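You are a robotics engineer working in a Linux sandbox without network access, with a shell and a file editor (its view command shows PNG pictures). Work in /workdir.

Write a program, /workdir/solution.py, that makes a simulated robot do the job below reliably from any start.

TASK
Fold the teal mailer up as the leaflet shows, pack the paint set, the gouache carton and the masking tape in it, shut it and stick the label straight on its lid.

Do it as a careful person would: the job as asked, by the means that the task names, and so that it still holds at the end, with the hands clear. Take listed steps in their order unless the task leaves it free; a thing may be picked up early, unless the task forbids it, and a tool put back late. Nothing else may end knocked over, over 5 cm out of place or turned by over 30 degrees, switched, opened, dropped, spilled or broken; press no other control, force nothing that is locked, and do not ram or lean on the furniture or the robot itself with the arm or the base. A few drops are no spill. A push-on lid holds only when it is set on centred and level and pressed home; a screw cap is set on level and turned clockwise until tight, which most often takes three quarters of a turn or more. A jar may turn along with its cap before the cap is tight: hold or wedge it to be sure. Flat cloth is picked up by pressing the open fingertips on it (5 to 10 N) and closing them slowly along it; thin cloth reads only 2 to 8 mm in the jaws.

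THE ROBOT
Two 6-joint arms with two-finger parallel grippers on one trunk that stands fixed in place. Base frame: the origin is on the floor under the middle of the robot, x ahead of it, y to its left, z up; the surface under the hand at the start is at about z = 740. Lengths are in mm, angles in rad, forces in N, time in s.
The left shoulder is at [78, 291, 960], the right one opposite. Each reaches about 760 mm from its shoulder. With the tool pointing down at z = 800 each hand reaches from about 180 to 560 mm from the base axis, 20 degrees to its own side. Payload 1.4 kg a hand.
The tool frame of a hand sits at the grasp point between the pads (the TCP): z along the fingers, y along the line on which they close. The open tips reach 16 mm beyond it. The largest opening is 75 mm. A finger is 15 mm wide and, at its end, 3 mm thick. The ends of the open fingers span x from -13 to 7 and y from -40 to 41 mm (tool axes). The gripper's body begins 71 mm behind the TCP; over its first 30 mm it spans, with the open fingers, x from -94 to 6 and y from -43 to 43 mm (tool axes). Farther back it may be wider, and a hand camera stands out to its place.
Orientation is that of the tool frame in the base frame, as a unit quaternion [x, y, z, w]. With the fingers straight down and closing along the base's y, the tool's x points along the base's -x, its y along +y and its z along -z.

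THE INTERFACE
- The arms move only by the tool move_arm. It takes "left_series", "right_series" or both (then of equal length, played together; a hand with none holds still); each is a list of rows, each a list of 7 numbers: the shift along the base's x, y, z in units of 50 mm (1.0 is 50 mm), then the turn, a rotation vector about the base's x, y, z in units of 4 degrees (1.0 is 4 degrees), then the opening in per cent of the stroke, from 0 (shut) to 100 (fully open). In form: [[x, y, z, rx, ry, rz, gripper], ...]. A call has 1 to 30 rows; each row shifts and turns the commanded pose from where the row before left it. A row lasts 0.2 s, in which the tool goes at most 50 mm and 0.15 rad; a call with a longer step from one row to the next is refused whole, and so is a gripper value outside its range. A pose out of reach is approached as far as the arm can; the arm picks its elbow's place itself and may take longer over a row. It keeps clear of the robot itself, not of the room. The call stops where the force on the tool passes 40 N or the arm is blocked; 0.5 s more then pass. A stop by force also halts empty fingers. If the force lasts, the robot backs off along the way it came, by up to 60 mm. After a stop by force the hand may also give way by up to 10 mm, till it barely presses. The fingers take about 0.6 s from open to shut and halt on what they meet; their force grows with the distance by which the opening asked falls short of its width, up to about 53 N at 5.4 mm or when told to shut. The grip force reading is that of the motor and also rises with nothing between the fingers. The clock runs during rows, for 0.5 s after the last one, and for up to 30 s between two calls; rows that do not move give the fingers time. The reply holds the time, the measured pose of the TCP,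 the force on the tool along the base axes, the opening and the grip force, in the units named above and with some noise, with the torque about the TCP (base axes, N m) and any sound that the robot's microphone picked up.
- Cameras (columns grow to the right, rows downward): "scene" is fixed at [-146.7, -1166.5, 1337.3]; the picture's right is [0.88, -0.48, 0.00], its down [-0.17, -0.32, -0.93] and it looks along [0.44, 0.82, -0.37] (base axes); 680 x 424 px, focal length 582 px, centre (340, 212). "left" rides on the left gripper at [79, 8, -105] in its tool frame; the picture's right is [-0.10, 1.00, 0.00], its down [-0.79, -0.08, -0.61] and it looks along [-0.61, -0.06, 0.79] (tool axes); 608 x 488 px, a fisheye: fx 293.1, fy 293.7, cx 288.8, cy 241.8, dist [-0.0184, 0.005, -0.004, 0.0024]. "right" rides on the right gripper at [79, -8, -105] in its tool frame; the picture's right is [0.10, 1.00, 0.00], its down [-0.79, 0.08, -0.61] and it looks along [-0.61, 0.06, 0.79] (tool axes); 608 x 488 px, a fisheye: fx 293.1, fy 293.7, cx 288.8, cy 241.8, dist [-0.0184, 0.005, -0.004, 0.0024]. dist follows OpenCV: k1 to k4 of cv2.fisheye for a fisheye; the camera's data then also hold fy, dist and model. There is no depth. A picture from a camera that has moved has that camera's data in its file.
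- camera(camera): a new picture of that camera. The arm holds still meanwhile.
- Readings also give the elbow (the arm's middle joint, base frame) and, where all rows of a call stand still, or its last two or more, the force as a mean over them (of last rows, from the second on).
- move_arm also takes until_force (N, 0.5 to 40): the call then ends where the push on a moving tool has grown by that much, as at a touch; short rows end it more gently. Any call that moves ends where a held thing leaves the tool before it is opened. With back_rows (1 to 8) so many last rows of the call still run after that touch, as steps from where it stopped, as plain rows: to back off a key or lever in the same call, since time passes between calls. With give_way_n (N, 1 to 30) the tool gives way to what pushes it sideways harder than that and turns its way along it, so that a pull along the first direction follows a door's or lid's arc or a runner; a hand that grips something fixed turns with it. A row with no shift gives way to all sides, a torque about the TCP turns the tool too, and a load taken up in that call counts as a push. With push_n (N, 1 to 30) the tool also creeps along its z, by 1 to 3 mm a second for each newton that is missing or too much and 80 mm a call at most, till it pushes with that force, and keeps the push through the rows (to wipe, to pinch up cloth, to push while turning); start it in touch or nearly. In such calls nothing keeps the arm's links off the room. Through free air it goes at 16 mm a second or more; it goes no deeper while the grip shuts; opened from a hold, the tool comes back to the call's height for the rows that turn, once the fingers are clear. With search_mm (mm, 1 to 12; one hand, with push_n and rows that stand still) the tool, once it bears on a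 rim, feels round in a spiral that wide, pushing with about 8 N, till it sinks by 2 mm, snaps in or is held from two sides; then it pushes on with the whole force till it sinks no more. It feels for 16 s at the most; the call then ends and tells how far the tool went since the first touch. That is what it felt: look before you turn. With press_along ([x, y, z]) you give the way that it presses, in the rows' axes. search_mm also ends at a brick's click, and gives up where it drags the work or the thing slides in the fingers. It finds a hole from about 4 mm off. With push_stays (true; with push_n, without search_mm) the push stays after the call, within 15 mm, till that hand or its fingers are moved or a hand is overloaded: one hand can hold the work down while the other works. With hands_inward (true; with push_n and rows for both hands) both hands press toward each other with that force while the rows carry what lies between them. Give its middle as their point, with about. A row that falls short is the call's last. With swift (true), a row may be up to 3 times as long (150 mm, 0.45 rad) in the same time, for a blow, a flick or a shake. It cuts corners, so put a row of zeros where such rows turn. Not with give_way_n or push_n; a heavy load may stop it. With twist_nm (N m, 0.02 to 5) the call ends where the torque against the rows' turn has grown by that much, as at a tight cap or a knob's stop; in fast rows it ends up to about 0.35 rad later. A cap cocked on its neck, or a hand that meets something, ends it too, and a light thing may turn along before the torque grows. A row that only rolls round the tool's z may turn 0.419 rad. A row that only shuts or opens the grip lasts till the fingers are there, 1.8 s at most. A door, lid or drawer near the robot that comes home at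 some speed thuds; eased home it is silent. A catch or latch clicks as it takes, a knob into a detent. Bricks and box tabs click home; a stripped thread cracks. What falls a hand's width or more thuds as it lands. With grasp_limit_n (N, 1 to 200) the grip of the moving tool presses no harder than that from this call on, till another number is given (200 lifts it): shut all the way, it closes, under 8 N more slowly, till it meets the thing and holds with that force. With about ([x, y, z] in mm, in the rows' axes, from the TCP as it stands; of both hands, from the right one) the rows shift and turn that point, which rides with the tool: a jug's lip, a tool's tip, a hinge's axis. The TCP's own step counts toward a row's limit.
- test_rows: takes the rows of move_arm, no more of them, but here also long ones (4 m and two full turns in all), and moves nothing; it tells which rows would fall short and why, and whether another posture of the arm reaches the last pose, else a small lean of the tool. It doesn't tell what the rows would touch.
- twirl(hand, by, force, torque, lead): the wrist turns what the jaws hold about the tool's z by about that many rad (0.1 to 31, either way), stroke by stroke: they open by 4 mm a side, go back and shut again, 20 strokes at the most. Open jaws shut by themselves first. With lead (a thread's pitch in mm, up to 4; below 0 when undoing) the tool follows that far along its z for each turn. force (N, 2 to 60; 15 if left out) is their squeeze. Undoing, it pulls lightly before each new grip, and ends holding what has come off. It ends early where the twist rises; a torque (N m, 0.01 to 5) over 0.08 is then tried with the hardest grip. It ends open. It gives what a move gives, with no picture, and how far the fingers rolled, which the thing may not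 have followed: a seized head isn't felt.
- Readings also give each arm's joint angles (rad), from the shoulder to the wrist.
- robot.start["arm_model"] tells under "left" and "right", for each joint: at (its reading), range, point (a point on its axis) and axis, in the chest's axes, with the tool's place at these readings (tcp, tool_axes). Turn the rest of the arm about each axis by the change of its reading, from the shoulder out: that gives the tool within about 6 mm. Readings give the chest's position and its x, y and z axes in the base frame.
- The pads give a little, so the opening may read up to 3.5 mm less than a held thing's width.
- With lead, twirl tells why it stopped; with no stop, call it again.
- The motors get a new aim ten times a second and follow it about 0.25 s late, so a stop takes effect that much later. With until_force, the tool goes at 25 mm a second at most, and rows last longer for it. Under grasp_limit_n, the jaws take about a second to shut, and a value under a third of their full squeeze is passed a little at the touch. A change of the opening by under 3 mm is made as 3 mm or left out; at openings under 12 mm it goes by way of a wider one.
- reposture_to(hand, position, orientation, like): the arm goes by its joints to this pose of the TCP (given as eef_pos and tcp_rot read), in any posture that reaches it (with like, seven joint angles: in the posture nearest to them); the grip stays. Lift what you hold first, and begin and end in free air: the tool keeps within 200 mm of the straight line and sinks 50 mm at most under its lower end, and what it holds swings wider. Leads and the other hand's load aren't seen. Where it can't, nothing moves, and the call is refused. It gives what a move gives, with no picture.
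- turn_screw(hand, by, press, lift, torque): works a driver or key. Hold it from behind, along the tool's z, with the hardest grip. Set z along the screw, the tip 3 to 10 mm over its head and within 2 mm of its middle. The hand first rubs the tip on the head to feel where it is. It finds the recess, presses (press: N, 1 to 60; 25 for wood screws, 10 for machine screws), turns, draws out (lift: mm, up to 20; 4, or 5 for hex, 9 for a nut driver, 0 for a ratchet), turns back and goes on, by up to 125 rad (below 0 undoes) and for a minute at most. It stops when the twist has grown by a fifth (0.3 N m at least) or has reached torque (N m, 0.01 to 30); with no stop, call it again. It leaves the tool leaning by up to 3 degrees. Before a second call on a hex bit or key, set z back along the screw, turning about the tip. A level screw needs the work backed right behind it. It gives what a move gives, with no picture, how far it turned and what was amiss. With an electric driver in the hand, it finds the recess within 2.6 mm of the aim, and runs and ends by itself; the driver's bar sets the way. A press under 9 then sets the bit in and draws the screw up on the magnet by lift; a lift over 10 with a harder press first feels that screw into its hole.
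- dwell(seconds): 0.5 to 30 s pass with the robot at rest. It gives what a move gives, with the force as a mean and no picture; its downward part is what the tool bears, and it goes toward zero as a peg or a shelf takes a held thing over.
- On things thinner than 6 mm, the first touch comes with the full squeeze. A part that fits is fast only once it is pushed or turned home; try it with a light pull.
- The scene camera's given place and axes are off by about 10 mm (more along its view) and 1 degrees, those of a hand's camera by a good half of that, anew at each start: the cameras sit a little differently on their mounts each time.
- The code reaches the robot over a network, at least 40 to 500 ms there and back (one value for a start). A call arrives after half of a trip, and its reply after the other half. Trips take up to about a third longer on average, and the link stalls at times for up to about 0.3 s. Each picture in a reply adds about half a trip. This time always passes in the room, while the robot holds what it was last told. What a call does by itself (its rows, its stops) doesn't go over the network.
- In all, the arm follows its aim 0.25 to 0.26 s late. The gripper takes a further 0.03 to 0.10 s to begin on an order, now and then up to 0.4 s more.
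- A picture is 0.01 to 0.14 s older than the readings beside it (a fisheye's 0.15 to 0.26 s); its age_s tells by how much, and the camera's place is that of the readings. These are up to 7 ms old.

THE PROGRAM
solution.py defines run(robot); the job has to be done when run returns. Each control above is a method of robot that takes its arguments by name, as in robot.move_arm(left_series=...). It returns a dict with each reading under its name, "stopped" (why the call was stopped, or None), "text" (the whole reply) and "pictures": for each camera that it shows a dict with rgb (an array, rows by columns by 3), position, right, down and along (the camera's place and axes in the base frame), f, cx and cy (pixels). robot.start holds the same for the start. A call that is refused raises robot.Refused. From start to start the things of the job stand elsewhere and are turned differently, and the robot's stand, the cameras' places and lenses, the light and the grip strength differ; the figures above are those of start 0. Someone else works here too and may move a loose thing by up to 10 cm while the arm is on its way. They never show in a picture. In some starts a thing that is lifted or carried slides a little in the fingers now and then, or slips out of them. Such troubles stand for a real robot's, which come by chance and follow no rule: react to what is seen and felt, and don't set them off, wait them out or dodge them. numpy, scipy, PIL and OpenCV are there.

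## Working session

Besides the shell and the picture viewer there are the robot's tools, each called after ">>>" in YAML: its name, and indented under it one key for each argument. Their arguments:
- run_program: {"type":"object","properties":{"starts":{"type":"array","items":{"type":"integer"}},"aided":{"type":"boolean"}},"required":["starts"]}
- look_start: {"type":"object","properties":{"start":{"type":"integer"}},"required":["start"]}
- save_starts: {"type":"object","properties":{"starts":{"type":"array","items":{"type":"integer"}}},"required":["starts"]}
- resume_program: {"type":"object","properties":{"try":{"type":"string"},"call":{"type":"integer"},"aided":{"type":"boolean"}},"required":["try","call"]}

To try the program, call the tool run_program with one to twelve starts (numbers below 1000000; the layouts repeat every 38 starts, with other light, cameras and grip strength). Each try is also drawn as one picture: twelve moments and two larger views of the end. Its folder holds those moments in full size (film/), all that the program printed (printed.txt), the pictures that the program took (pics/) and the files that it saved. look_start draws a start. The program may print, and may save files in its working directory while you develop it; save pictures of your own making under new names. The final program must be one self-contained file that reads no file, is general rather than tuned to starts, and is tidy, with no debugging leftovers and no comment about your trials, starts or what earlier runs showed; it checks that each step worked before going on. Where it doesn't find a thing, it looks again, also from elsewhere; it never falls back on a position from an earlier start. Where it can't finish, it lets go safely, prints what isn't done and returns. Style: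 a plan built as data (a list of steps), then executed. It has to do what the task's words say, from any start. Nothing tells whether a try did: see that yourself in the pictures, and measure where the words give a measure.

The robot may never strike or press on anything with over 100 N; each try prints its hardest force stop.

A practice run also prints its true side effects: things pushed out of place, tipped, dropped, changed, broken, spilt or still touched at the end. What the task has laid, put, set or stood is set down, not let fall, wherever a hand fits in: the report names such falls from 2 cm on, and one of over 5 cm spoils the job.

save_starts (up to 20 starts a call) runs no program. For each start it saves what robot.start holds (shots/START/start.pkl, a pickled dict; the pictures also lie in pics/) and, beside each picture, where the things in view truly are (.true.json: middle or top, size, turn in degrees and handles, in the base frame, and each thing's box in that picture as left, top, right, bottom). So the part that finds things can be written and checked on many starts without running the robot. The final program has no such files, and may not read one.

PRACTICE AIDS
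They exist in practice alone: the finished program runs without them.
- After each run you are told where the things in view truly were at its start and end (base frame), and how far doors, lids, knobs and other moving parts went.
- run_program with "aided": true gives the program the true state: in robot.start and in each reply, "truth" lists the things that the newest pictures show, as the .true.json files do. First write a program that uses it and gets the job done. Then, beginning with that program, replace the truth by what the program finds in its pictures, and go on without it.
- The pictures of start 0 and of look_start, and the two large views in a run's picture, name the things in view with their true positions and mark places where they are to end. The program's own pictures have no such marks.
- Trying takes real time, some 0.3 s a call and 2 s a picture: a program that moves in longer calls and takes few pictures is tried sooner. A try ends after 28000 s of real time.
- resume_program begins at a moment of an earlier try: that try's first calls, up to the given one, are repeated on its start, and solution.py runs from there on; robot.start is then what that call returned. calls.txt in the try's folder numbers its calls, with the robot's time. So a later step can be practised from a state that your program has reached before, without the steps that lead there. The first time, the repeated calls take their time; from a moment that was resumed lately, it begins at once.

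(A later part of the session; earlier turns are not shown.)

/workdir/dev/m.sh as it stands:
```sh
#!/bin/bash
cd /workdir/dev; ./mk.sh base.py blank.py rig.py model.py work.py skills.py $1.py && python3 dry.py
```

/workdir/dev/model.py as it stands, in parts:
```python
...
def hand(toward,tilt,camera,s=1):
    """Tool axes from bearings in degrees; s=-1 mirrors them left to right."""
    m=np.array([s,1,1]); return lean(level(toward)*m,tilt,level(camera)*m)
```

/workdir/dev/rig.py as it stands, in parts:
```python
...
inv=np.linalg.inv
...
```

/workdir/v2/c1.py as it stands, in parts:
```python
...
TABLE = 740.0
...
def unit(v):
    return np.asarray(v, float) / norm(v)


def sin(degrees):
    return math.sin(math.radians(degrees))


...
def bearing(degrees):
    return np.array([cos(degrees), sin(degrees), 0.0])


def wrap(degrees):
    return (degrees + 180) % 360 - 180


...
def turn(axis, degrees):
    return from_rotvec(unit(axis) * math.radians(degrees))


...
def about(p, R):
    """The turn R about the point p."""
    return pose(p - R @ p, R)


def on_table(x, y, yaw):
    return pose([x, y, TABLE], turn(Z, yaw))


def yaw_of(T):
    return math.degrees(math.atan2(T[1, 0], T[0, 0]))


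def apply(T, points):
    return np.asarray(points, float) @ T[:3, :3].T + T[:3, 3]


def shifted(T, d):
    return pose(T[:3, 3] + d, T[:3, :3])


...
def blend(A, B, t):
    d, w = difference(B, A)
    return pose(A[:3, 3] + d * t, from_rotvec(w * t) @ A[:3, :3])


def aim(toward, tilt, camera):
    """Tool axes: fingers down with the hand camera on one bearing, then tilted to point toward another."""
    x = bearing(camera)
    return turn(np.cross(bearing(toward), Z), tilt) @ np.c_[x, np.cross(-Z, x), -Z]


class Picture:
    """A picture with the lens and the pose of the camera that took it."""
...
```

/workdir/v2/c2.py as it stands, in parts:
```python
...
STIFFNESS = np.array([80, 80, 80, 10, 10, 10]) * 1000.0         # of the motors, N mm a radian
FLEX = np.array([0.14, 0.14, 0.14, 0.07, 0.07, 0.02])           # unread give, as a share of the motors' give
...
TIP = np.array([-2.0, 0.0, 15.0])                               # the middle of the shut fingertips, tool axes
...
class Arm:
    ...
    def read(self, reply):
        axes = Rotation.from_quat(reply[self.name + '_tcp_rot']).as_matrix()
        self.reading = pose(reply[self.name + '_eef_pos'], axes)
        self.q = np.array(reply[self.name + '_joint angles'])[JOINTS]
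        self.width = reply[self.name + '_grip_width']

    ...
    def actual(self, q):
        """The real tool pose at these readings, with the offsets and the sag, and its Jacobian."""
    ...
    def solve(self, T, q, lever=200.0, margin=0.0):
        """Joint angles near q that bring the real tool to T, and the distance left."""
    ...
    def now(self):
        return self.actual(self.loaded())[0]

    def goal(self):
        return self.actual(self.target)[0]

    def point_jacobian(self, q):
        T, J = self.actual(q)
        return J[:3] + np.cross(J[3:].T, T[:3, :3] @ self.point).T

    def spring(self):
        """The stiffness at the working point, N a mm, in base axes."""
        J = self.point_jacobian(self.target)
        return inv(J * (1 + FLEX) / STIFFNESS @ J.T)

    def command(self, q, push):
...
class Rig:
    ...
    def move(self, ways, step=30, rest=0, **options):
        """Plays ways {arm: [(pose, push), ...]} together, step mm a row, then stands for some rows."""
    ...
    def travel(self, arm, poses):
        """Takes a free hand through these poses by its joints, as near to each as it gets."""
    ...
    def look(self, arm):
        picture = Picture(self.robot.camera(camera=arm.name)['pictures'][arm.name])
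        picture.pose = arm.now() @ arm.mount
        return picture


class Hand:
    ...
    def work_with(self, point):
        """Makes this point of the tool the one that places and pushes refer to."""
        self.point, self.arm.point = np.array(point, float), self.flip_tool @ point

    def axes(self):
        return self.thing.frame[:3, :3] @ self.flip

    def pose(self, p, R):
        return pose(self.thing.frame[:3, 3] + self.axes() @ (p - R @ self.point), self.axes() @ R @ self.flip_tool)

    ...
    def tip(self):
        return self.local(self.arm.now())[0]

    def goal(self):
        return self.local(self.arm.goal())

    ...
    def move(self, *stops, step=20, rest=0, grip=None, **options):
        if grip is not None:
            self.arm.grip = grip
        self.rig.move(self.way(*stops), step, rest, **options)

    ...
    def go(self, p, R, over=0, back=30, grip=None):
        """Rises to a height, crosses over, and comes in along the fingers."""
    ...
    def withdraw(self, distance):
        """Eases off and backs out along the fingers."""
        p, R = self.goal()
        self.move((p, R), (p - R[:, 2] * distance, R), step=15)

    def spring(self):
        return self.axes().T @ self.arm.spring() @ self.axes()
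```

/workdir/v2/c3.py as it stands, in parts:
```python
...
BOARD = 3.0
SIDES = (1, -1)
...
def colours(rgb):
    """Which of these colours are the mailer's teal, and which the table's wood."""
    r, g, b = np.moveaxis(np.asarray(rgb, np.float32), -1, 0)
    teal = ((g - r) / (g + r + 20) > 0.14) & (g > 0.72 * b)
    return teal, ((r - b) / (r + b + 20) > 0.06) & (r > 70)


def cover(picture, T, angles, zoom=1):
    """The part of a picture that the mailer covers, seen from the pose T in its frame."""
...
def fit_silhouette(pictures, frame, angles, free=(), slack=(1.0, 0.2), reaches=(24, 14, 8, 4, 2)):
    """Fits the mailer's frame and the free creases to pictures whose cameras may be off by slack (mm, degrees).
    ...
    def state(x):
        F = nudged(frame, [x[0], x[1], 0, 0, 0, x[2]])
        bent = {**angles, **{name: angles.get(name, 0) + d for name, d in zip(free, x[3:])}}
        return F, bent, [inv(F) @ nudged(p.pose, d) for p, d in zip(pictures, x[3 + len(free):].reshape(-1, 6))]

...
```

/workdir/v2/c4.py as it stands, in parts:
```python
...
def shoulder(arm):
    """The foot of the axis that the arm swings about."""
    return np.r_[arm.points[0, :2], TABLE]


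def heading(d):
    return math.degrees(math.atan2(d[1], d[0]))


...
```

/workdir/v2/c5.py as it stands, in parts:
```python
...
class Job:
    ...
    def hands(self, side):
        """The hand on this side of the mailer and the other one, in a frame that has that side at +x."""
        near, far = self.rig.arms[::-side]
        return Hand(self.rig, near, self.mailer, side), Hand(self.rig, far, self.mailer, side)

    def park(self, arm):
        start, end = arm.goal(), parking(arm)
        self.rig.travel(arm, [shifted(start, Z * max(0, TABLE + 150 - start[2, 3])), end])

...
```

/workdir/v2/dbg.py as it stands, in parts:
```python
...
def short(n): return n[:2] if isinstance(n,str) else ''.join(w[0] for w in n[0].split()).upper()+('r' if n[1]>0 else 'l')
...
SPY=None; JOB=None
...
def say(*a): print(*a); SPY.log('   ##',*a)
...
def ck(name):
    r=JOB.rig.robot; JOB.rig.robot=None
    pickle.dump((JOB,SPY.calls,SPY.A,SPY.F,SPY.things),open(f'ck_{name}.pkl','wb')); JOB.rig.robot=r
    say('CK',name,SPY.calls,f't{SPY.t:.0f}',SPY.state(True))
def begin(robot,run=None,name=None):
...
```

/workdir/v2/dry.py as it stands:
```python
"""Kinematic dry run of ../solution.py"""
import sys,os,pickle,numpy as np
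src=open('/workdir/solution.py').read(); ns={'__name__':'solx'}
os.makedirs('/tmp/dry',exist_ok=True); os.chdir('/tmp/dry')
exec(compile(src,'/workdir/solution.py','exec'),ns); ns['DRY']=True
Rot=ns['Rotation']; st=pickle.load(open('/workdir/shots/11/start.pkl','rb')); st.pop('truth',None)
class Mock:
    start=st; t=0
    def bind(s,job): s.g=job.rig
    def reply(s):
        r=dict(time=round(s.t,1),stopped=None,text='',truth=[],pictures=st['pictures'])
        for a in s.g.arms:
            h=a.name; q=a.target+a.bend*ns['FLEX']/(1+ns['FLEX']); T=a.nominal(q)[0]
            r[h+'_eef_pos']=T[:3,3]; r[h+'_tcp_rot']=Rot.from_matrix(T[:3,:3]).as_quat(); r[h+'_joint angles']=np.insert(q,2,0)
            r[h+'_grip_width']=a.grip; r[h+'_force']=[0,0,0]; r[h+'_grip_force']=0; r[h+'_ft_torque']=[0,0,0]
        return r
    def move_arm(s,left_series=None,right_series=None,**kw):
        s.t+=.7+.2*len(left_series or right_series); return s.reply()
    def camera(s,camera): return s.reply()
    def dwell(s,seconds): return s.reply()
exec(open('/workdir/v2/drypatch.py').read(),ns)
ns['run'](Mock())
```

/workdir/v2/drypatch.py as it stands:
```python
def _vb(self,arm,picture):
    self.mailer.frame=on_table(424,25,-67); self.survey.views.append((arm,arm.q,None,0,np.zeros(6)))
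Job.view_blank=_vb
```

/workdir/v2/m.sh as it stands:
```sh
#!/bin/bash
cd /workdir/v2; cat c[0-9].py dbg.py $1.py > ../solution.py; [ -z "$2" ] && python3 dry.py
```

>>> run_program:
  starts: [11,3,20]
  aided: true

```text
start 11: the program ran to its end; ended at 0 s after 0 calls; force stops 0; side effects: none; picture: runs/049_start11/film.png
truly, at the start (base frame, mm): teal mailer middle [424.0, 25.0, 741.0], turned -67.0 degrees; paint set middle [518.0, 330.0, 750.0], turned 20.0 degrees; teal mailer inside top [428.0, 27.0, 743.0], turned -67.0 degrees; gouache carton middle [405.0, 340.0, 751.0], turned 161.0 degrees; masking tape middle [441.0, 507.0, 749.0], turned 161.0 degrees; label middle [473.0, -305.0, 815.0], turned -85.0 degrees; teal mailer left inner wall middle [353.0, 193.0, 741.0], turned to 0.0 degrees (shut 90.0, open 0.0); sienna watercolour pan middle [393.0, -558.0, 752.0], turned -91.0 degrees; teal mailer left wall top middle [365.0, 165.0, 741.0], turned to 0.0 degrees (shut 90.0, open 0.0); teal mailer left outer wall middle [377.0, 136.0, 741.0], turned to -0.0 degrees (shut 90.0, open 0.0); lime watercolour pan middle [457.0, -557.0, 752.0], turned -84.0 degrees; rose watercolour pan middle [393.0, -603.0, 752.0], turned -90.0 degrees; teal mailer left front ear middle [303.0, 98.0, 741.0], turned to -0.0 degrees (shut 90.0, open 0.0); label feeder middle [523.0, -301.0, 777.0], turned -85.0 degrees; teal mailer left back ear middle [455.0, 163.0, 741.0], turned to 0.0 degrees (shut 90.0, open 0.0); grey watercolour pan middle [457.0, -605.0, 752.0], turned -93.0 degrees
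truly, at the end (base frame, mm): teal mailer middle [424.0, 25.0, 741.0], turned -67.0 degrees; paint set middle [518.0, 330.0, 750.0], turned 20.0 degrees; teal mailer inside top [428.0, 27.0, 743.0], turned -67.0 degrees; gouache carton middle [405.0, 340.0, 751.0], turned 161.0 degrees; masking tape middle [441.0, 507.0, 749.0], turned 161.0 degrees; label middle [473.0, -305.0, 815.0], turned -85.0 degrees; teal mailer left inner wall middle [353.0, 193.0, 741.0], turned to 0.0 degrees (shut 90.0, open 0.0); sienna watercolour pan middle [393.0, -558.0, 752.0], turned -91.0 degrees; teal mailer left wall top middle [365.0, 165.0, 741.0], turned to 0.0 degrees (shut 90.0, open 0.0); teal mailer left outer wall middle [377.0, 136.0, 741.0], turned to -0.0 degrees (shut 90.0, open 0.0); lime watercolour pan middle [457.0, -557.0, 752.0], turned -84.0 degrees; rose watercolour pan middle [393.0, -603.0, 752.0], turned -90.0 degrees; teal mailer left front ear middle [303.0, 98.0, 741.0], turned to -0.0 degrees (shut 90.0, open 0.0); label feeder middle [523.0, -301.0, 777.0], turned -85.0 degrees; teal mailer left back ear middle [455.0, 163.0, 741.0], turned to 0.0 degrees (shut 90.0, open 0.0); grey watercolour pan middle [457.0, -605.0, 752.0], turned -93.0 degrees
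truly, parts that move: teal mailer left inner wall turns from 90 (shut) to 0 (open) degrees: 0 at the start, 0 to 0 on the way, 0 at the end; teal mailer left wall top turns from 90 (shut) to 0 (open) degrees: 0 at the start, 0 to 0 on the way, 0 at the end; teal mailer left outer wall turns from 90 (shut) to 0 (open) degrees: -0 at the start, -0 to -0 on the way, -0 at the end; teal mailer left front ear turns from 90 (shut) to 0 (open) degrees: -0 at the start, -0 to -0 on the way, -0 at the end; teal mailer left back ear turns from 90 (shut) to 0 (open) degrees: 0 at the start, 0 to 0 on the way, 0 at the end
Traceback (most recent call last):
  File "solution.py", line 777, in run
    try: experiment(robot)
         ~~~~~~~~~~^^^^^^^
  File "solution.py", line 784, in experiment
    j=begin(robot); t=time.process_time(); j.calibrate(); ck('cal')
  File "solution.py", line 774, in begin
    if hasattr(robot,'bind'): robot.bind(JOB)
                              ~~~~~~~~~~^^^^^
TypeError: Robot.__getattr__.<locals>.call() takes 0 positional arguments but 1 was given

END 0 t0 @=(424,25,741,-67,0) []

start 3: the program ran to its end; ended at 0 s after 0 calls; force stops 0; side effects: none; picture: runs/049_start3/film.png
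truly, at the start (base frame, mm): teal mailer middle [418.0, -197.0, 741.0], turned -114.0 degrees; paint set middle [330.0, 216.0, 750.0], turned -89.0 degrees; teal mailer inside top [422.0, -199.0, 743.0], turned -114.0 degrees; gouache carton middle [460.0, 110.0, 751.0], turned 21.0 degrees; masking tape middle [255.0, -8.0, 749.0], turned 12.0 degrees; label middle [401.0, -458.0, 815.0], turned -108.0 degrees; teal mailer right front ear middle [297.0, -270.0, 741.0], turned to -0.0 degrees (shut 90.0, open 0.0); teal mailer front wall middle [341.0, -164.0, 741.0], turned to 0.0 degrees (shut 90.0, open 0.0); teal mailer right outer wall middle [370.0, -308.0, 741.0], turned to -0.0 degrees (shut 90.0, open 0.0); teal mailer right wall top middle [358.0, -337.0, 741.0], turned to 0.0 degrees (shut 90.0, open 0.0); teal mailer left front ear middle [388.0, -59.0, 741.0], turned to -0.0 degrees (shut 90.0, open 0.0); teal mailer right inner wall middle [345.0, -364.0, 741.0], turned to 0.0 degrees (shut 90.0, open 0.0); teal mailer right back ear middle [448.0, -336.0, 741.0], turned to 0.0 degrees (shut 90.0, open 0.0); teal mailer back wall middle [495.0, -231.0, 741.0], turned to -0.0 degrees (shut 90.0, open 0.0); teal mailer left inner wall middle [491.0, -30.0, 741.0], turned to 0.0 degrees (shut 90.0, open 0.0); teal mailer left wall top middle [479.0, -58.0, 741.0], turned to 0.0 degrees (shut 90.0, open 0.0)
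truly, at the end (base frame, mm): teal mailer middle [418.0, -197.0, 741.0], turned -114.0 degrees; paint set middle [330.0, 216.0, 750.0], turned -89.0 degrees; teal mailer inside top [422.0, -199.0, 743.0], turned -114.0 degrees; gouache carton middle [460.0, 110.0, 751.0], turned 21.0 degrees; masking tape middle [255.0, -8.0, 749.0], turned 12.0 degrees; label middle [401.0, -458.0, 815.0], turned -108.0 degrees; teal mailer right front ear middle [297.0, -270.0, 741.0], turned to -0.0 degrees (shut 90.0, open 0.0); teal mailer front wall middle [341.0, -164.0, 741.0], turned to 0.0 degrees (shut 90.0, open 0.0); teal mailer right outer wall middle [370.0, -308.0, 741.0], turned to -0.0 degrees (shut 90.0, open 0.0); teal mailer right wall top middle [358.0, -337.0, 741.0], turned to 0.0 degrees (shut 90.0, open 0.0); teal mailer left front ear middle [388.0, -59.0, 741.0], turned to -0.0 degrees (shut 90.0, open 0.0); teal mailer right inner wall middle [345.0, -364.0, 741.0], turned to 0.0 degrees (shut 90.0, open 0.0); teal mailer right back ear middle [448.0, -336.0, 741.0], turned to 0.0 degrees (shut 90.0, open 0.0); teal mailer back wall middle [495.0, -231.0, 741.0], turned to -0.0 degrees (shut 90.0, open 0.0); teal mailer left inner wall middle [491.0, -30.0, 741.0], turned to 0.0 degrees (shut 90.0, open 0.0); teal mailer left wall top middle [479.0, -58.0, 741.0], turned to 0.0 degrees (shut 90.0, open 0.0)
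truly, parts that move: teal mailer right front ear turns from 90 (shut) to 0 (open) degrees: -0 at the start, -0 to -0 on the way, -0 at the end; teal mailer front wall turns from 90 (shut) to 0 (open) degrees: 0 at the start, 0 to 0 on the way, 0 at the end; teal mailer right outer wall turns from 90 (shut) to 0 (open) degrees: -0 at the start, -0 to -0 on the way, -0 at the end; teal mailer right wall top turns from 90 (shut) to 0 (open) degrees: 0 at the start, 0 to 0 on the way, 0 at the end; teal mailer left front ear turns from 90 (shut) to 0 (open) degrees: -0 at the start, -0 to -0 on the way, -0 at the end; teal mailer right inner wall turns from 90 (shut) to 0 (open) degrees: 0 at the start, 0 to 0 on the way, 0 at the end; teal mailer right back ear turns from 90 (shut) to 0 (open) degrees: 0 at the start, 0 to 0 on the way, 0 at the end; teal mailer back wall turns from 90 (shut) to 0 (open) degrees: -0 at the start, -0 to -0 on the way, -0 at the end
Traceback (most recent call last):
  File "solution.py", line 777, in run
    try: experiment(robot)
         ~~~~~~~~~~^^^^^^^
  File "solution.py", line 784, in experiment
    j=begin(robot); t=time.process_time(); j.calibrate(); ck('cal')
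  File "solution.py", line 774, in begin
    if hasattr(robot,'bind'): robot.bind(JOB)
                              ~~~~~~~~~~^^^^^
TypeError: Robot.__getattr__.<locals>.call() takes 0 positional arguments but 1 was given

END 0 t0 @=(418,-197,741,-114,0) []

start 20: the program ran to its end; ended at 0 s after 0 calls; force stops 0; side effects: none; picture: runs/049_start20/film.png
truly, at the start (base frame, mm): teal mailer middle [388.0, -121.0, 741.0], turned -125.0 degrees; paint set middle [265.0, 227.0, 750.0], turned -32.0 degrees; teal mailer inside top [391.0, -124.0, 743.0], turned -125.0 degrees; gouache carton middle [463.0, 162.0, 751.0], turned 30.0 degrees; masking tape middle [258.0, 104.0, 749.0], turned 178.0 degrees; label middle [342.0, -421.0, 815.0], turned -70.0 degrees; teal mailer right front ear middle [255.0, -169.0, 741.0], turned to -0.0 degrees (shut 90.0, open 0.0); teal mailer right outer wall middle [319.0, -221.0, 741.0], turned to -0.0 degrees (shut 90.0, open 0.0); teal mailer right wall top middle [302.0, -246.0, 741.0], turned to 0.0 degrees (shut 90.0, open 0.0); teal mailer right inner wall middle [284.0, -271.0, 741.0], turned to 0.0 degrees (shut 90.0, open 0.0); teal mailer front wall middle [319.0, -74.0, 741.0], turned to 0.0 degrees (shut 90.0, open 0.0); teal mailer left front ear middle [385.0, 20.0, 741.0], turned to -0.0 degrees (shut 90.0, open 0.0); teal mailer right back ear middle [391.0, -263.0, 741.0], turned to 0.0 degrees (shut 90.0, open 0.0); teal mailer back wall middle [457.0, -169.0, 741.0], turned to -0.0 degrees (shut 90.0, open 0.0); teal mailer left wall top middle [474.0, 4.0, 741.0], turned to 0.0 degrees (shut 90.0, open 0.0); teal mailer left inner wall middle [492.0, 29.0, 741.0], turned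 to 0.0 degrees (shut 90.0, open 0.0)
truly, at the end (base frame, mm): teal mailer middle [388.0, -121.0, 741.0], turned -125.0 degrees; paint set middle [265.0, 227.0, 750.0], turned -32.0 degrees; teal mailer inside top [391.0, -124.0, 743.0], turned -125.0 degrees; gouache carton middle [463.0, 162.0, 751.0], turned 30.0 degrees; masking tape middle [258.0, 104.0, 749.0], turned 178.0 degrees; label middle [342.0, -421.0, 815.0], turned -70.0 degrees; teal mailer right front ear middle [255.0, -169.0, 741.0], turned to -0.0 degrees (shut 90.0, open 0.0); teal mailer right outer wall middle [319.0, -221.0, 741.0], turned to -0.0 degrees (shut 90.0, open 0.0); teal mailer right wall top middle [302.0, -246.0, 741.0], turned to 0.0 degrees (shut 90.0, open 0.0); teal mailer right inner wall middle [284.0, -271.0, 741.0], turned to 0.0 degrees (shut 90.0, open 0.0); teal mailer front wall middle [319.0, -74.0, 741.0], turned to 0.0 degrees (shut 90.0, open 0.0); teal mailer left front ear middle [385.0, 20.0, 741.0], turned to -0.0 degrees (shut 90.0, open 0.0); teal mailer right back ear middle [391.0, -263.0, 741.0], turned to 0.0 degrees (shut 90.0, open 0.0); teal mailer back wall middle [457.0, -169.0, 741.0], turned to -0.0 degrees (shut 90.0, open 0.0); teal mailer left wall top middle [474.0, 4.0, 741.0], turned to 0.0 degrees (shut 90.0, open 0.0); teal mailer left inner wall middle [492.0, 29.0, 741.0], turned to 0.0 degrees (shut 90.0, open 0.0)
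truly, parts that move: teal mailer right front ear turns from 90 (shut) to 0 (open) degrees: -0 at the start, -0 to -0 on the way, -0 at the end; teal mailer right outer wall turns from 90 (shut) to 0 (open) degrees: -0 at the start, -0 to -0 on the way, -0 at the end; teal mailer right wall top turns from 90 (shut) to 0 (open) degrees: 0 at the start, 0 to 0 on the way, 0 at the end; teal mailer right inner wall turns from 90 (shut) to 0 (open) degrees: 0 at the start, 0 to 0 on the way, 0 at the end; teal mailer front wall turns from 90 (shut) to 0 (open) degrees: 0 at the start, 0 to 0 on the way, 0 at the end; teal mailer left front ear turns from 90 (shut) to 0 (open) degrees: -0 at the start, -0 to -0 on the way, -0 at the end; teal mailer right back ear turns from 90 (shut) to 0 (open) degrees: 0 at the start, 0 to 0 on the way, 0 at the end; teal mailer back wall turns from 90 (shut) to 0 (open) degrees: -0 at the start, -0 to -0 on the way, -0 at the end
Traceback (most recent call last):
  File "solution.py", line 777, in run
    try: experiment(robot)
         ~~~~~~~~~~^^^^^^^
  File "solution.py", line 784, in experiment
    j=begin(robot); t=time.process_time(); j.calibrate(); ck('cal')
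  File "solution.py", line 774, in begin
    if hasattr(robot,'bind'): robot.bind(JOB)
                              ~~~~~~~~~~^^^^^
TypeError: Robot.__getattr__.<locals>.call() takes 0 positional arguments but 1 was given

END 0 t0 @=(388,-121,741,-125,0) []
```

```bash
cd /workdir/v2; sed -i "s/if hasattr(robot,'bind')/if 'DRY' in globals()/" dbg.py; ./m.sh x1
```

```text
CK cal 40 t58 
20 0 cpu 1 [424.  25.] -67.0
END 40 t58  []
```

>>> run_program:
  starts: [11]
  aided: true

```text
start 11: the program ran to its end; ended at 89 s after 40 calls; force stops 0; side effects: none; picture: runs/050_start11/film.png
truly, at the start (base frame, mm): teal mailer middle [424.0, 25.0, 741.0], turned -67.0 degrees; paint set middle [518.0, 330.0, 750.0], turned 20.0 degrees; teal mailer inside top [428.0, 27.0, 743.0], turned -67.0 degrees; gouache carton middle [405.0, 340.0, 751.0], turned 161.0 degrees; masking tape middle [441.0, 507.0, 749.0], turned 161.0 degrees; label middle [473.0, -305.0, 815.0], turned -85.0 degrees; teal mailer left inner wall middle [353.0, 193.0, 741.0], turned to 0.0 degrees (shut 90.0, open 0.0); sienna watercolour pan middle [393.0, -558.0, 752.0], turned -91.0 degrees; teal mailer left wall top middle [365.0, 165.0, 741.0], turned to 0.0 degrees (shut 90.0, open 0.0); teal mailer left outer wall middle [377.0, 136.0, 741.0], turned to -0.0 degrees (shut 90.0, open 0.0); lime watercolour pan middle [457.0, -557.0, 752.0], turned -84.0 degrees; rose watercolour pan middle [393.0, -603.0, 752.0], turned -90.0 degrees; teal mailer left front ear middle [303.0, 98.0, 741.0], turned to -0.0 degrees (shut 90.0, open 0.0); label feeder middle [523.0, -301.0, 777.0], turned -85.0 degrees; teal mailer left back ear middle [455.0, 163.0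, 741.0], turned to 0.0 degrees (shut 90.0, open 0.0); grey watercolour pan middle [457.0, -605.0, 752.0], turned -93.0 degrees
truly, at the end (base frame, mm): teal mailer middle [424.0, 25.0, 741.0], turned -67.0 degrees; paint set middle [518.0, 330.0, 750.0], turned 20.0 degrees; teal mailer inside top [428.0, 27.0, 743.0], turned -67.0 degrees; gouache carton middle [405.0, 340.0, 751.0], turned 161.0 degrees; masking tape middle [441.0, 507.0, 749.0], turned 161.0 degrees; label middle [473.0, -305.0, 815.0], turned -85.0 degrees; teal mailer back wall middle [502.0, 58.0, 741.0], turned to -0.0 degrees (shut 90.0, open 0.0); teal mailer left back ear middle [455.0, 163.0, 741.0], turned to 0.0 degrees (shut 90.0, open 0.0); teal mailer left outer wall middle [377.0, 136.0, 741.0], turned to -0.0 degrees (shut 90.0, open 0.0); teal mailer lid middle [577.0, 91.0, 741.0], turned to -0.0 degrees (shut 90.0, open 0.0); teal mailer front wall middle [347.0, -8.0, 741.0], turned to 0.0 degrees (shut 90.0, open 0.0); teal mailer right back ear middle [545.0, -48.0, 741.0], turned to 0.0 degrees (shut 90.0, open 0.0); teal mailer left wall top middle [365.0, 165.0, 741.0], turned to 0.0 degrees (shut 90.0, open 0.0); teal mailer left lid wing middle [538.0, 185.0, 741.0], turned to 0.0 degrees (shut 90.0, open 0.0); teal mailer right outer wall middle [472.0, -86.0, 741.0], turned to -0.0 degrees (shut 90.0, open 0.0); teal mailer left front ear middle [303.0, 98.0, 741.0], turned to -0.0 degrees (shut 90.0, open 0.0)
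truly, parts that move: teal mailer left inner wall turns from 90 (shut) to 0 (open) degrees: 0 at the start, 0 to 0 on the way, 0 at the end; teal mailer left wall top turns from 90 (shut) to 0 (open) degrees: 0 at the start, 0 to 0 on the way, 0 at the end; teal mailer left outer wall turns from 90 (shut) to 0 (open) degrees: -0 at the start, -0 to -0 on the way, -0 at the end; teal mailer left front ear turns from 90 (shut) to 0 (open) degrees: -0 at the start, -0 to -0 on the way, -0 at the end; teal mailer left back ear turns from 90 (shut) to 0 (open) degrees: 0 at the start, 0 to 0 on the way, 0 at the end; teal mailer right front ear turns from 90 (shut) to 0 (open) degrees: -0 at the start, -0 to -0 on the way, -0 at the end; teal mailer left lid wing turns from 90 (shut) to 0 (open) degrees: 0 at the start, 0 to 0 on the way, 0 at the end; teal mailer front wall turns from 90 (shut) to 0 (open) degrees: 0 at the start, 0 to 0 on the way, 0 at the end
CK cal 40 t89 @=(424,25,741,-67,0)
20 1 cpu 32 [424.3  24.8] -66.8
[-0.3 -0.4 -0.2  1.7 -0.8  0.5  9.1  0.5 -0.8  0.  -0.7  0.   2.6  1.7  5.3 -0.2  0.1 -1. ] 10 rms [0.6 0.8 0.7 0.1 0.1 0.1] trim [ 0.   0.1 -0.3  0.2 -0.  -0. ]
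[-0.1 -0.3 -1.   0.6 -0.3  0.1  0.5 -1.4 -3.   0.1 -1.1 -0.  -2.3 -3.8  4.6 -0.4 -0.4  0.5] 10 rms [0.5 0.4 0.7 0.1 0.1 0.2] trim [-0.  -0.  -0.2  0.1 -0.  -0. ]
END 40 t89 @=(424,25,741,-67,0) []
```

```bash
cd /workdir/v2; python3 - <<'EOF'
s=open('c2.py').read()
s=s.replace('''    def spring(self):
        return self.axes().T @ self.arm.spring() @ self.axes()
''','''    def sweep(self, stops, force, most, step=20):
        """Follows stops (place, tool axes, direction), pushing that way as hard as it takes; gives force and lag."""
        give = self.axes().T @ self.arm.give() @ self.axes()
        for k, (p, R, d) in enumerate(stops + stops[-1:] * 3):
            self.move((p, R, force * d), step=step)
            lag = (p - self.tip()) @ d
            if k >= len(stops) - 1 and (lag < 2 or force == most):
                break
            force = min(most, max(0, force + np.clip(lag / (d @ give @ d), -2, 3)))
        return force, lag
''')
s=s.replace('''    def spring(self):
        """The stiffness at the working point, N a mm, in base axes."""
        J = self.point_jacobian(self.target)
        return inv(J * (1 + FLEX) / STIFFNESS @ J.T)
''','''    def give(self):
        """The compliance at the working point, mm a newton, in base axes."""
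        J = self.point_jacobian(self.target)
        return J * (1 + FLEX) / STIFFNESS @ J.T
''')
open('c2.py','w').write(s)
s=open('c3.py').read()
s=s.rstrip('\n')+'''


def best_angle(picture, frame, angles, name, choices):
    """The angle of one crease at which the mailer covers the most teal and the least table in a picture."""
    teal, wood = colours(picture.rgb)
    votes, T = np.int8(teal) - np.int8(wood), inv(frame) @ picture.pose
    return max(choices, key=lambda angle: votes[cover(picture, T, {**angles, name: angle}) > 0].sum())


'''
open('c3.py','w').write(s)
EOF
cat > c6.py <<'EOF'
NOOKS = {'notch': ((0, -107, 0), (0, -1, 0))}
for s in SIDES:
    NOOKS['front', s] = ((s * 146, -59, 0), (s * 0.8, -0.6, 0))
    NOOKS['back', s] = ((s * 146, 59, 0), (s * 0.8, 0.6, 0))
    NOOKS['flap', s] = ((s * 84, 221, 0), (s * 0.8, 0.6, 0))
PAIRS = [pair[::k] for s in SIDES for k in SIDES
         for pair in ((('front', s), ('back', -s)), (('flap', s), ('front', -s)), (('flap', s), 'notch'))]


def standing(arm, p):
    """The tool pose with the shut fingertips standing at p, leaning only as far as the reach demands."""
    d = (p - shoulder(arm))[:2]
    tilt = np.clip((norm(d) - 400) / 4.5, 0, 42)
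    R = aim(heading(d), tilt, heading(-d))
    return pose(p + Z * 7 * sin(tilt) - R @ TIP, R)


def pair_score(pair,frames):
    P=np.array([apply(F,[NOOKS[k][0] for k in pair]) for F in frames]); r=np.hypot(P[...,0]-60,P[...,1]-[300,-300])
    return min((P[:,0,1]-P[:,1,1]).min(),230)-3*(np.maximum(r-520,0)+np.maximum(230-r,0)+np.maximum(285-P[...,0],0)).max(0).sum()


def carry(self, end, pair=None, squeeze=3.5, down=2):
    """Slides the blank to a new place between two fingertips that stand in opposite nooks of its outline."""
    rig, start = self.rig, self.mailer.frame
    frames = [blend(start, end, t) for t in np.linspace(0, 1, 6)]
    pair = pair or max(PAIRS, key=lambda p: pair_score(p, frames))
    seats, outs = (np.array([NOOKS[k][i] for k in pair], float) for i in (0, 1))
    inward = np.outer(SIDES, unit(seats[1] - seats[0]))

    def ways(*stops):
        return {arm: [(standing(arm, apply(F, seat + out * off + Z * z)), F[:3, :3] @ d * force - Z * down * (z == 0))
                      for F, off, z, force in stops] for arm, seat, out, d in zip(rig.arms, seats, outs, inward)}

    for arm, ((T, _),) in ways((start, 16, 40, 0)).items():
        arm.point, arm.grip = TIP, 0
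        rig.travel(arm, [shifted(P, Z * max(0, TABLE + 110 - P[2, 3])) for P in (arm.goal(), T)] + [T])
    rig.move(ways((start, 16, 10, 0), (start, 16, 0, 0)), step=10, rest=1)
    rig.move(ways((start, 0, 0, squeeze)), step=6, rest=1)
    rig.move(ways(*[(F, 0, 0, squeeze) for F in frames[1:]]), step=15, rest=1)
    aimed = end
    for _ in range(3):
        tips, wanted = np.array([apply(arm.now(), TIP) for arm in rig.arms]), apply(end, seats)
        spin = turn(Z, wrap(heading(wanted[1] - wanted[0]) - heading(tips[1] - tips[0])))
        error = shifted(about(tips.mean(0), spin), (wanted - tips).mean(0) * [1, 1, 0])
        if norm(apply(error, tips) - tips, axis=1).max() < 4:
            break
        aimed = error @ aimed
        rig.move(ways((aimed, 0, 0, squeeze)), step=10, rest=1)
    rig.move(ways((end, 0, 0, 0), (end, 16, 2, 0), (end, 16, 50, 0)), step=15)
    self.mailer.frame = end
Job.carry = carry


def sight(self, arm, free=(), choices=None):
    picture, mailer = self.rig.look(arm), self.mailer
    angles = dict(mailer.angles)
    if choices is not None:
        angles[free[0]] = best_angle(picture, mailer.frame, angles, free[0], choices)
    frame, angles, _, count = fit_silhouette([picture], mailer.frame, angles, free)
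    say('sight', count, frame[:2, 3], round(yaw_of(frame), 1), {short(k): round(angles[k]) for k in free}, '|', SPY.state(True))
    if count >= 30:
        mailer.frame, mailer.angles = frame, angles
Job.sight = sight


def hold(self, hand, p, R, force, over=100, grip=0):
    hand.work_with(TIP)
    hand.go(np.r_[p, 14], R, over, grip=grip)
    hand.move((np.r_[p, BOARD], R, -Z), (np.r_[p, BOARD], R, np.array(force, float)), step=10, rest=1)
Job.hold = hold


def prise(self, hand, edge, out, R, hinge, axis, stages, opening=60):
    """Presses a pad against a cut edge and takes it up by friction; stages are (angle, push, lift)."""
    edge, n = np.r_[edge, 0], bearing(out)
    R = turn(np.cross(-n, Z), 4) @ R
    hand.work_with([5 if R[2, 0] < -0.1 else -8 if R[2, 0] > 0.1 else -2, np.sign(R[:, 1] @ n) * opening / 2, 15])
    hand.go(edge + n * 13 + Z * 12, R, 60, grip=opening)
    hand.move((edge + n * 11, R, -1.5 * Z), step=8, rest=1)
    hand.move((edge, R, -2 * n - 2 * Z), (edge, R, -3 * n - 3 * Z), step=10, rest=1)
    hand.push(-stages[0][1] * n - 3 * Z)
    start = edge + n * ((hand.tip() - edge) @ n) + Z * hand.tip()[2]
    for angle, push, lift in stages:
        p = apply(about(np.r_[hinge, 0], turn(axis, angle)), start)
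        hand.move((p, R, -n * push + Z * lift), step=10)
        if norm(np.cross(hand.tip() - np.r_[hinge, 0], axis)) < norm(np.cross(start - np.r_[hinge, 0], axis)) - 14:
            say('SLIP', angle)
            return False
    return True
Job.prise = prise
EOF
cat >> drypatch.py <<'EOF'
Job.sight=lambda s,*a,**k:None
EOF
cat > x2.py <<'EOF'
def experiment(robot):
    j=begin(robot,'050','cal')
    j.carry(on_table(315,25,-90)); near,far=j.hands(1)
    j.park(far.arm); near.go([30,40,130],aim(120,0,300),back=0); j.sight(near.arm); ck('s1')
    j.hold(far,[0,-76],aim(0,25,180),[0,2,-20])
    j.sight(near.arm)
    ok=j.prise(near,[100,207.3],71,aim(161,25,-19),[0,-56.5],X,[(a,np.interp(a,[10,50],[6,3]),np.interp(a,[0,5,15,35],[.5,2,2,0])) for a in (2,5,9,14,20,27,34,41,48,55)])
    ck('f55')
    p,R=near.goal()
    near.move(*[(apply(about(np.array([0,-56.5,0]),turn(X,-a)),p),R,-Y*f) for a,f in ((10,2),(20,1),(30,0),(40,0))]); near.move((near.goal()[0]+[20,20,40],R),rest=2)
    far.withdraw(40); j.sight(near.arm,['front'],range(0,60,10)); ck('front')
EOF
./m.sh x2; grep -v '##' /tmp/dry/trace.txt
```

```text
CK s1 48 t21 @=(424,25,741,-67,0)
CK f55 66 t52 @=(424,25,741,-67,0)
CK front 69 t60 @=(424,25,741,-67,0)
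END 69 t60 @=(424,25,741,-67,0) [(46, ['rBODY']), (49, ['GAP7/10'])]
41 L -159,69,40 e0,0,0 w0 | 
42 R 159,-69,40 e0,0,0 w0 | 
43 L -159,69,0 e0,0,0 f0,0,-2 w0 R 159,-69,-0 e0,0,0 f0,0,-2 w0 | 
44 L -146,59,-0 e0,0,-0 f3,-1,-2 w0 R 146,-59,0 e0,-0,0 f-3,1,-2 w0 | 
45 L -154,11,0 e0,0,-0 f2,-2,-2 w0 R 68,-212,-0 e0,0,0 f-2,2,-2 w0 | 
46 L -162,25,50 e0,0,0 w0 R 76,-226,50 e0,0,0 w0 |  rBODY
47 L -305,-43,205 e0,0,0 w0 | 
48 R 30,40,130 e0,0,0 w0 | 
49 L -13,-76,41 e0,0,0 w0 |  GAP7/10
50 L -0,-76,14 e0,0,0 w0 | 
51 L 0,-76,3 e0,0,0 f0,2,-20 w0 | 
52 R 117,217,39 e0,0,0 w60 | 
53 R 104,220,12 e0,0,0 w60 | 
54 R 104,218,0 e0,0,0 f0,0,-2 w60 | 
55 R 100,207,0 e0,0,0 f-1,-3,-3 w60 | 
56 R 100,207,0 e0,0,-0 f-2,-6,-3 w60 | 
57 R 100,207,9 e0,0,0 f-2,-6,1 w60 | 
58 R 100,206,23 e-0,-0,-0 f-2,-6,2 w60 | 
59 R 100,204,41 e0,0,0 f-2,-6,2 w60 | 
60 R 100,199,64 e0,0,0 f-2,-5,2 w60 | 
61 R 100,191,90 e0,0,0 f-2,-5,2 w60 | 
62 R 100,179,120 e0,0,0 f-2,-4,1 w60 | 
63 R 100,162,148 e-0,-0,-0 f-1,-4,0 w60 | 
64 R 100,143,173 e0,0,0 f-1,-3,0 w60 | 
65 R 100,120,196 e0,-0,0 f-1,-3,0 w60 | 
66 R 100,95,216 e0,0,0 f-1,-3,0 w60 | 
67 R 100,198,68 e0,0,0 w60 | 
68 R 120,218,108 e0,0,0 w60 | 
69 L -17,-76,39 e0,0,0 w0 | 
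```

```bash
cd /workdir/v2; sed -i 's/R = aim(heading(d), tilt, heading(-d))/R = aim(heading(d), tilt, heading(-d) - 30 * arm.side)/' c6.py; sed -i 's/near.go(\[30,40,130\]/near.go([60,60,130]/' x2.py; ./m.sh x2
cat > t.sh <<'EOF'
#!/bin/bash
# t.sh [from-call [to-call]] : trace of the newest run
d=$(ls -d /workdir/runs/* | tail -1); awk -v a=${1:-0} -v b=${2:-99999} '/^[0-9]/{n=$1} n>=a&&n<=b&&!/##/' $d/trace.txt
EOF
chmod +x t.sh
```

```text
CK s1 48 t21 @=(424,25,741,-67,0)
CK f55 66 t53 @=(424,25,741,-67,0)
CK front 69 t60 @=(424,25,741,-67,0)
END 69 t60 @=(424,25,741,-67,0) [(41, ['GAP-2/9']), (42, ['GAP19/9'])]
```

>>> resume_program:
  try: "050_start11"
  call: 40
  aided: true

```text
start 11: the program ran to its end; ended at 93 s after 1 calls; force stops 0; side effects: none; picture: runs/051_start11/film.png
truly, at the start (base frame, mm): teal mailer middle [424.0, 25.0, 741.0], turned -67.0 degrees; paint set middle [518.0, 330.0, 750.0], turned 20.0 degrees; teal mailer inside top [428.0, 27.0, 743.0], turned -67.0 degrees; gouache carton middle [405.0, 340.0, 751.0], turned 161.0 degrees; masking tape middle [441.0, 507.0, 749.0], turned 161.0 degrees; label middle [473.0, -305.0, 815.0], turned -85.0 degrees; teal mailer left inner wall middle [353.0, 193.0, 741.0], turned to 0.0 degrees (shut 90.0, open 0.0); sienna watercolour pan middle [393.0, -558.0, 752.0], turned -91.0 degrees; teal mailer left wall top middle [365.0, 165.0, 741.0], turned to 0.0 degrees (shut 90.0, open 0.0); teal mailer left outer wall middle [377.0, 136.0, 741.0], turned to -0.0 degrees (shut 90.0, open 0.0); lime watercolour pan middle [457.0, -557.0, 752.0], turned -84.0 degrees; rose watercolour pan middle [393.0, -603.0, 752.0], turned -90.0 degrees; teal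 mailer left front ear middle [303.0, 98.0, 741.0], turned to -0.0 degrees (shut 90.0, open 0.0); label feeder middle [523.0, -301.0, 777.0], turned -85.0 degrees; teal mailer left back ear middle [455.0, 163.0, 741.0], turned to 0.0 degrees (shut 90.0, open 0.0); grey watercolour pan middle [457.0, -605.0, 752.0], turned -93.0 degrees
truly, at the end (base frame, mm): teal mailer middle [424.0, 25.0, 741.0], turned -67.0 degrees; paint set middle [518.0, 330.0, 750.0], turned 20.0 degrees; teal mailer inside top [428.0, 27.0, 743.0], turned -67.0 degrees; gouache carton middle [405.0, 340.0, 751.0], turned 161.0 degrees; masking tape middle [441.0, 507.0, 749.0], turned 161.0 degrees; label middle [473.0, -305.0, 815.0], turned -85.0 degrees; teal mailer left back ear middle [455.0, 163.0, 741.0], turned to 0.0 degrees (shut 90.0, open 0.0); teal mailer back wall middle [502.0, 58.0, 741.0], turned to -0.0 degrees (shut 90.0, open 0.0); teal mailer left inner wall middle [353.0, 193.0, 741.0], turned to 0.0 degrees (shut 90.0, open 0.0); teal mailer left wall top middle [365.0, 165.0, 741.0], turned to 0.0 degrees (shut 90.0, open 0.0); teal mailer left outer wall middle [377.0, 136.0, 741.0], turned to -0.0 degrees (shut 90.0, open 0.0); teal mailer left lid wing middle [538.0, 185.0, 741.0], turned to 0.0 degrees (shut 90.0, open 0.0); teal mailer lid middle [577.0, 91.0, 741.0], turned to -0.0 degrees (shut 90.0, open 0.0); teal mailer right back ear middle [545.0, -48.0, 741.0], turned to 0.0 degrees (shut 90.0, open 0.0); teal mailer front wall middle [347.0, -8.0, 741.0], turned to 0.0 degrees (shut 90.0, open 0.0); teal mailer right outer wall middle [472.0, -86.0, 741.0], turned to -0.0 degrees (shut 90.0, open 0.0)
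truly, parts that move: teal mailer left inner wall turns from 90 (shut) to 0 (open) degrees: 0 at the start, 0 to 0 on the way, 0 at the end; teal mailer left wall top turns from 90 (shut) to 0 (open) degrees: 0 at the start, 0 to 0 on the way, 0 at the end; teal mailer left outer wall turns from 90 (shut) to 0 (open) degrees: -0 at the start, -0 to -0 on the way, -0 at the end; teal mailer left front ear turns from 90 (shut) to 0 (open) degrees: -0 at the start, -0 to -0 on the way, -0 at the end; teal mailer left back ear turns from 90 (shut) to 0 (open) degrees: 0 at the start, 0 to 0 on the way, 0 at the end; teal mailer right front ear turns from 90 (shut) to 0 (open) degrees: -0 at the start, -0 to -0 on the way, -0 at the end; teal mailer left lid wing turns from 90 (shut) to 0 (open) degrees: 0 at the start, 0 to 0 on the way, 0 at the end; teal mailer front wall turns from 90 (shut) to 0 (open) degrees: 0 at the start, 0 to 0 on the way, 0 at the end
TROUBLE a move was cut short: out of reach
END 41 t92 @=(424,25,741,-67,0) [(41, ['GAP-2/9', 'STOP a move was cut short: out of reach'])]
```

```bash
cd /workdir/v2; ./t.sh
```

```text
41 L -164,68,66 e0,0,0 w0 |  GAP-2/9 STOP a move was cut short: out of reach
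```

```bash
cd /workdir/v2; sed -i "s/^    j.carry(on_table(315,25,-90)); /    j.park(j.rig.right); j.carry(on_table(315,25,-90)); /" x2.py; ./m.sh x2
```

```text
CK s1 49 t26 @=(424,25,741,-67,0)
CK f55 67 t57 @=(424,25,741,-67,0)
CK front 70 t65 @=(424,25,741,-67,0)
END 70 t65 @=(424,25,741,-67,0) []
```

>>> resume_program:
  try: "050_start11"
  call: 40
  aided: true

```text
start 11: the program ran to its end; ended at 102 s after 4 calls; force stops 1, the hardest at 40 N; side effects: none; picture: runs/052_start11/film.png
truly, at the start (base frame, mm): teal mailer middle [424.0, 25.0, 741.0], turned -67.0 degrees; paint set middle [518.0, 330.0, 750.0], turned 20.0 degrees; teal mailer inside top [428.0, 27.0, 743.0], turned -67.0 degrees; gouache carton middle [405.0, 340.0, 751.0], turned 161.0 degrees; masking tape middle [441.0, 507.0, 749.0], turned 161.0 degrees; label middle [473.0, -305.0, 815.0], turned -85.0 degrees; teal mailer left inner wall middle [353.0, 193.0, 741.0], turned to 0.0 degrees (shut 90.0, open 0.0); sienna watercolour pan middle [393.0, -558.0, 752.0], turned -91.0 degrees; teal mailer left wall top middle [365.0, 165.0, 741.0], turned to 0.0 degrees (shut 90.0, open 0.0); teal mailer left outer wall middle [377.0, 136.0, 741.0], turned to -0.0 degrees (shut 90.0, open 0.0); lime watercolour pan middle [457.0, -557.0, 752.0], turned -84.0 degrees; rose watercolour pan middle [393.0, -603.0, 752.0], turned -90.0 degrees; teal mailer left front ear middle [303.0, 98.0, 741.0], turned to -0.0 degrees (shut 90.0, open 0.0); label feeder middle [523.0, -301.0, 777.0], turned -85.0 degrees; teal mailer left back ear middle [455.0, 163.0, 741.0], turned to 0.0 degrees (shut 90.0, open 0.0); grey watercolour pan middle [457.0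, -605.0, 752.0], turned -93.0 degrees
truly, at the end (base frame, mm): teal mailer middle [424.0, 25.0, 741.0], turned -67.0 degrees; paint set middle [518.0, 330.0, 750.0], turned 20.0 degrees; teal mailer inside top [428.0, 27.0, 743.0], turned -67.0 degrees; gouache carton middle [405.0, 340.0, 751.0], turned 161.0 degrees; masking tape middle [441.0, 507.0, 749.0], turned 161.0 degrees; label middle [473.0, -305.0, 815.0], turned -85.0 degrees; teal mailer right front ear middle [393.0, -113.0, 741.0], turned to -0.0 degrees (shut 90.0, open 0.0); teal mailer left back ear middle [455.0, 163.0, 741.0], turned to 0.0 degrees (shut 90.0, open 0.0); teal mailer left wall top middle [365.0, 165.0, 741.0], turned to 0.0 degrees (shut 90.0, open 0.0); teal mailer left inner wall middle [353.0, 193.0, 741.0], turned to 0.0 degrees (shut 90.0, open 0.0); teal mailer right wall top middle [484.0, -114.0, 741.0], turned to 0.0 degrees (shut 90.0, open 0.0); teal mailer right inner wall middle [496.0, -142.0, 741.0], turned to 0.0 degrees (shut 90.0, open 0.0); teal mailer left outer wall middle [377.0, 136.0, 741.0], turned to -0.0 degrees (shut 90.0, open 0.0); teal mailer right outer wall middle [472.0, -86.0, 741.0], turned to -0.0 degrees (shut 90.0, open 0.0); teal mailer left lid wing middle [538.0, 185.0, 741.0], turned to 0.0 degrees (shut 90.0, open 0.0); teal mailer left front ear middle [303.0, 98.0, 741.0], turned to -0.0 degrees (shut 90.0, open 0.0)
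truly, parts that move: teal mailer left inner wall turns from 90 (shut) to 0 (open) degrees: 0 at the start, 0 to 0 on the way, 0 at the end; teal mailer left wall top turns from 90 (shut) to 0 (open) degrees: 0 at the start, 0 to 0 on the way, 0 at the end; teal mailer left outer wall turns from 90 (shut) to 0 (open) degrees: -0 at the start, -0 to -0 on the way, -0 at the end; teal mailer left front ear turns from 90 (shut) to 0 (open) degrees: -0 at the start, -0 to -0 on the way, -0 at the end; teal mailer left back ear turns from 90 (shut) to 0 (open) degrees: 0 at the start, 0 to 0 on the way, 0 at the end; teal mailer back wall turns from 90 (shut) to 0 (open) degrees: -0 at the start, -0 to -0 on the way, -0 at the end; teal mailer lid turns from 90 (shut) to 0 (open) degrees: -0 at the start, -0 to -0 on the way, -0 at the end; teal mailer front wall turns from 90 (shut) to 0 (open) degrees: 0 at the start, 0 to 0 on the way, 0 at the end
TROUBLE a move was cut short: stopped in row 5 (right hand): the force on the tool passed its limit at 40 N (the readings are from after the stop); the commanded pose is now the measured one
END 44 t102 @=(424,25,741,-67,0) [(44, ['STOP a move was cut short: stopped in row 5 (right hand): the force on the tool passed its limit at 40 N (the readings are from after the stop); the commanded pose is now the measured one'])]
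```

```bash
cd /workdir/v2; ./t.sh
```

```text
41 R 267,-279,204 e0,0,-1 w75 | 
42 L -157,69,42 e2,0,2 w0 | 
43 R 158,-67,41 e-0,2,1 w0 | 
44 L -158,67,2 e0,0,0 w0 R 160,-69,2 e0,0,0 w0 |  STOP a move was cut short: stopped in row 5 (right hand): the force on the tool passed its limit at 40 N (the readings are from after the stop); the commanded pose is now the measured one
```

```bash
cd /workdir/v2; cat > off.py <<'EOF'
import glob,pickle,json,sys,time,os
os.makedirs('/tmp/dry',exist_ok=True); os.chdir('/tmp/dry')
for _f in sorted(glob.glob('/workdir/v2/c[0-9].py'))+['/workdir/v2/dbg.py']: exec(compile(open(_f).read(),_f,'exec'))
def load(run,name): return pickle.load(open(glob.glob(f'/workdir/runs/{run}_*/ck_{name}.pkl')[0],'rb'))[0]
def pics(run):
    out=pickle.load(open(glob.glob(f'/workdir/runs/{run}_*/pics.pkl')[0],'rb'))
    for d in out: d['p']=Picture.__new__(Picture); d['p'].__dict__.update(d['data'])
    return out
def start(s): return pickle.load(open(f'/workdir/shots/{s}/start.pkl','rb'))
def truth(s):
    T={}
    for c in ('scene','left','right'):
        for t in json.load(open(f'/workdir/shots/{s}/pics/000_{c}.true.json'))['things']: T[t['name']]=t
    return T
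def sheet(ims,n,fn='/tmp/m.png'):
    H=max(i.shape[0] for i in ims); W=max(i.shape[1] for i in ims)
    ims=[cv2.copyMakeBorder(np.ascontiguousarray(i),0,H-i.shape[0],0,W-i.shape[1],0) for i in ims]
    while len(ims)%n: ims.append(ims[0]*0)
    cv2.imwrite(fn,np.vstack([np.hstack(ims[i:i+n]) for i in range(0,len(ims),n)])[...,::-1])
EOF
python3 - <<'EOF'
exec(open('/workdir/v2/off.py').read())
j=load('050','cal'); a=j.rig.right
np.set_printoptions(precision=2)
p=apply(j.mailer.frame,[159,-69,0]); print(p,a.points[0])
T=standing(a,p); q,e=a.solve(T,a.rest); print(q,e,a.limits)
J=a.actual(q)[1]; print(np.abs(inv(J.T)[:3]*1000).round(1))
print(open(glob.glob('/workdir/runs/052*/calls.txt')[0]).read()[-600:])
EOF
```

```text
[ 423.46 -148.49  740.  ] [  60.12 -299.88  919.  ]
[ 0.45  0.85  1.54  0.75  1.57 -0.47] 0.007587909478538502 [[-2.58 -1.54  0.03 -1.54  0.03 -2.06]
 [ 3.02  2.06  3.05  1.54  3.11  2.06]]
[[1.  3.  5.8 2.9 0.  1. ]
 [2.1 1.4 2.8 1.3 0.  2.1]
 [0.  2.2 0.5 2.7 0.  0. ]]
2 20.0 s move_arm
13 20.1 s camera
14 25.8 s move_arm
15 25.9 s camera
16 30.1 s move_arm
17 30.2 s camera
18 34.0 s move_arm
19 34.1 s camera
20 39.9 s move_arm
21 40.0 s camera
22 44.9 s move_arm
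23 48.1 s move_arm
24 48.2 s camera
25 51.5 s move_arm
26 51.6 s camera
27 56.2 s move_arm
28 56.3 s camera
29 61.4 s move_arm
30 61.5 s camera
31 66.0 s move_arm
32 66.1 s camera
33 72.5 s move_arm
34 72.6 s camera
35 77.2 s move_arm
36 77.3 s camera
37 81.6 s move_arm
38 81.7 s camera
39 88.7 s move_arm
40 88.8 s camera
41 92.8 s move_arm
42 96.3 s move_arm
43 100.0 s move_arm
44 101.6 s move_arm
```

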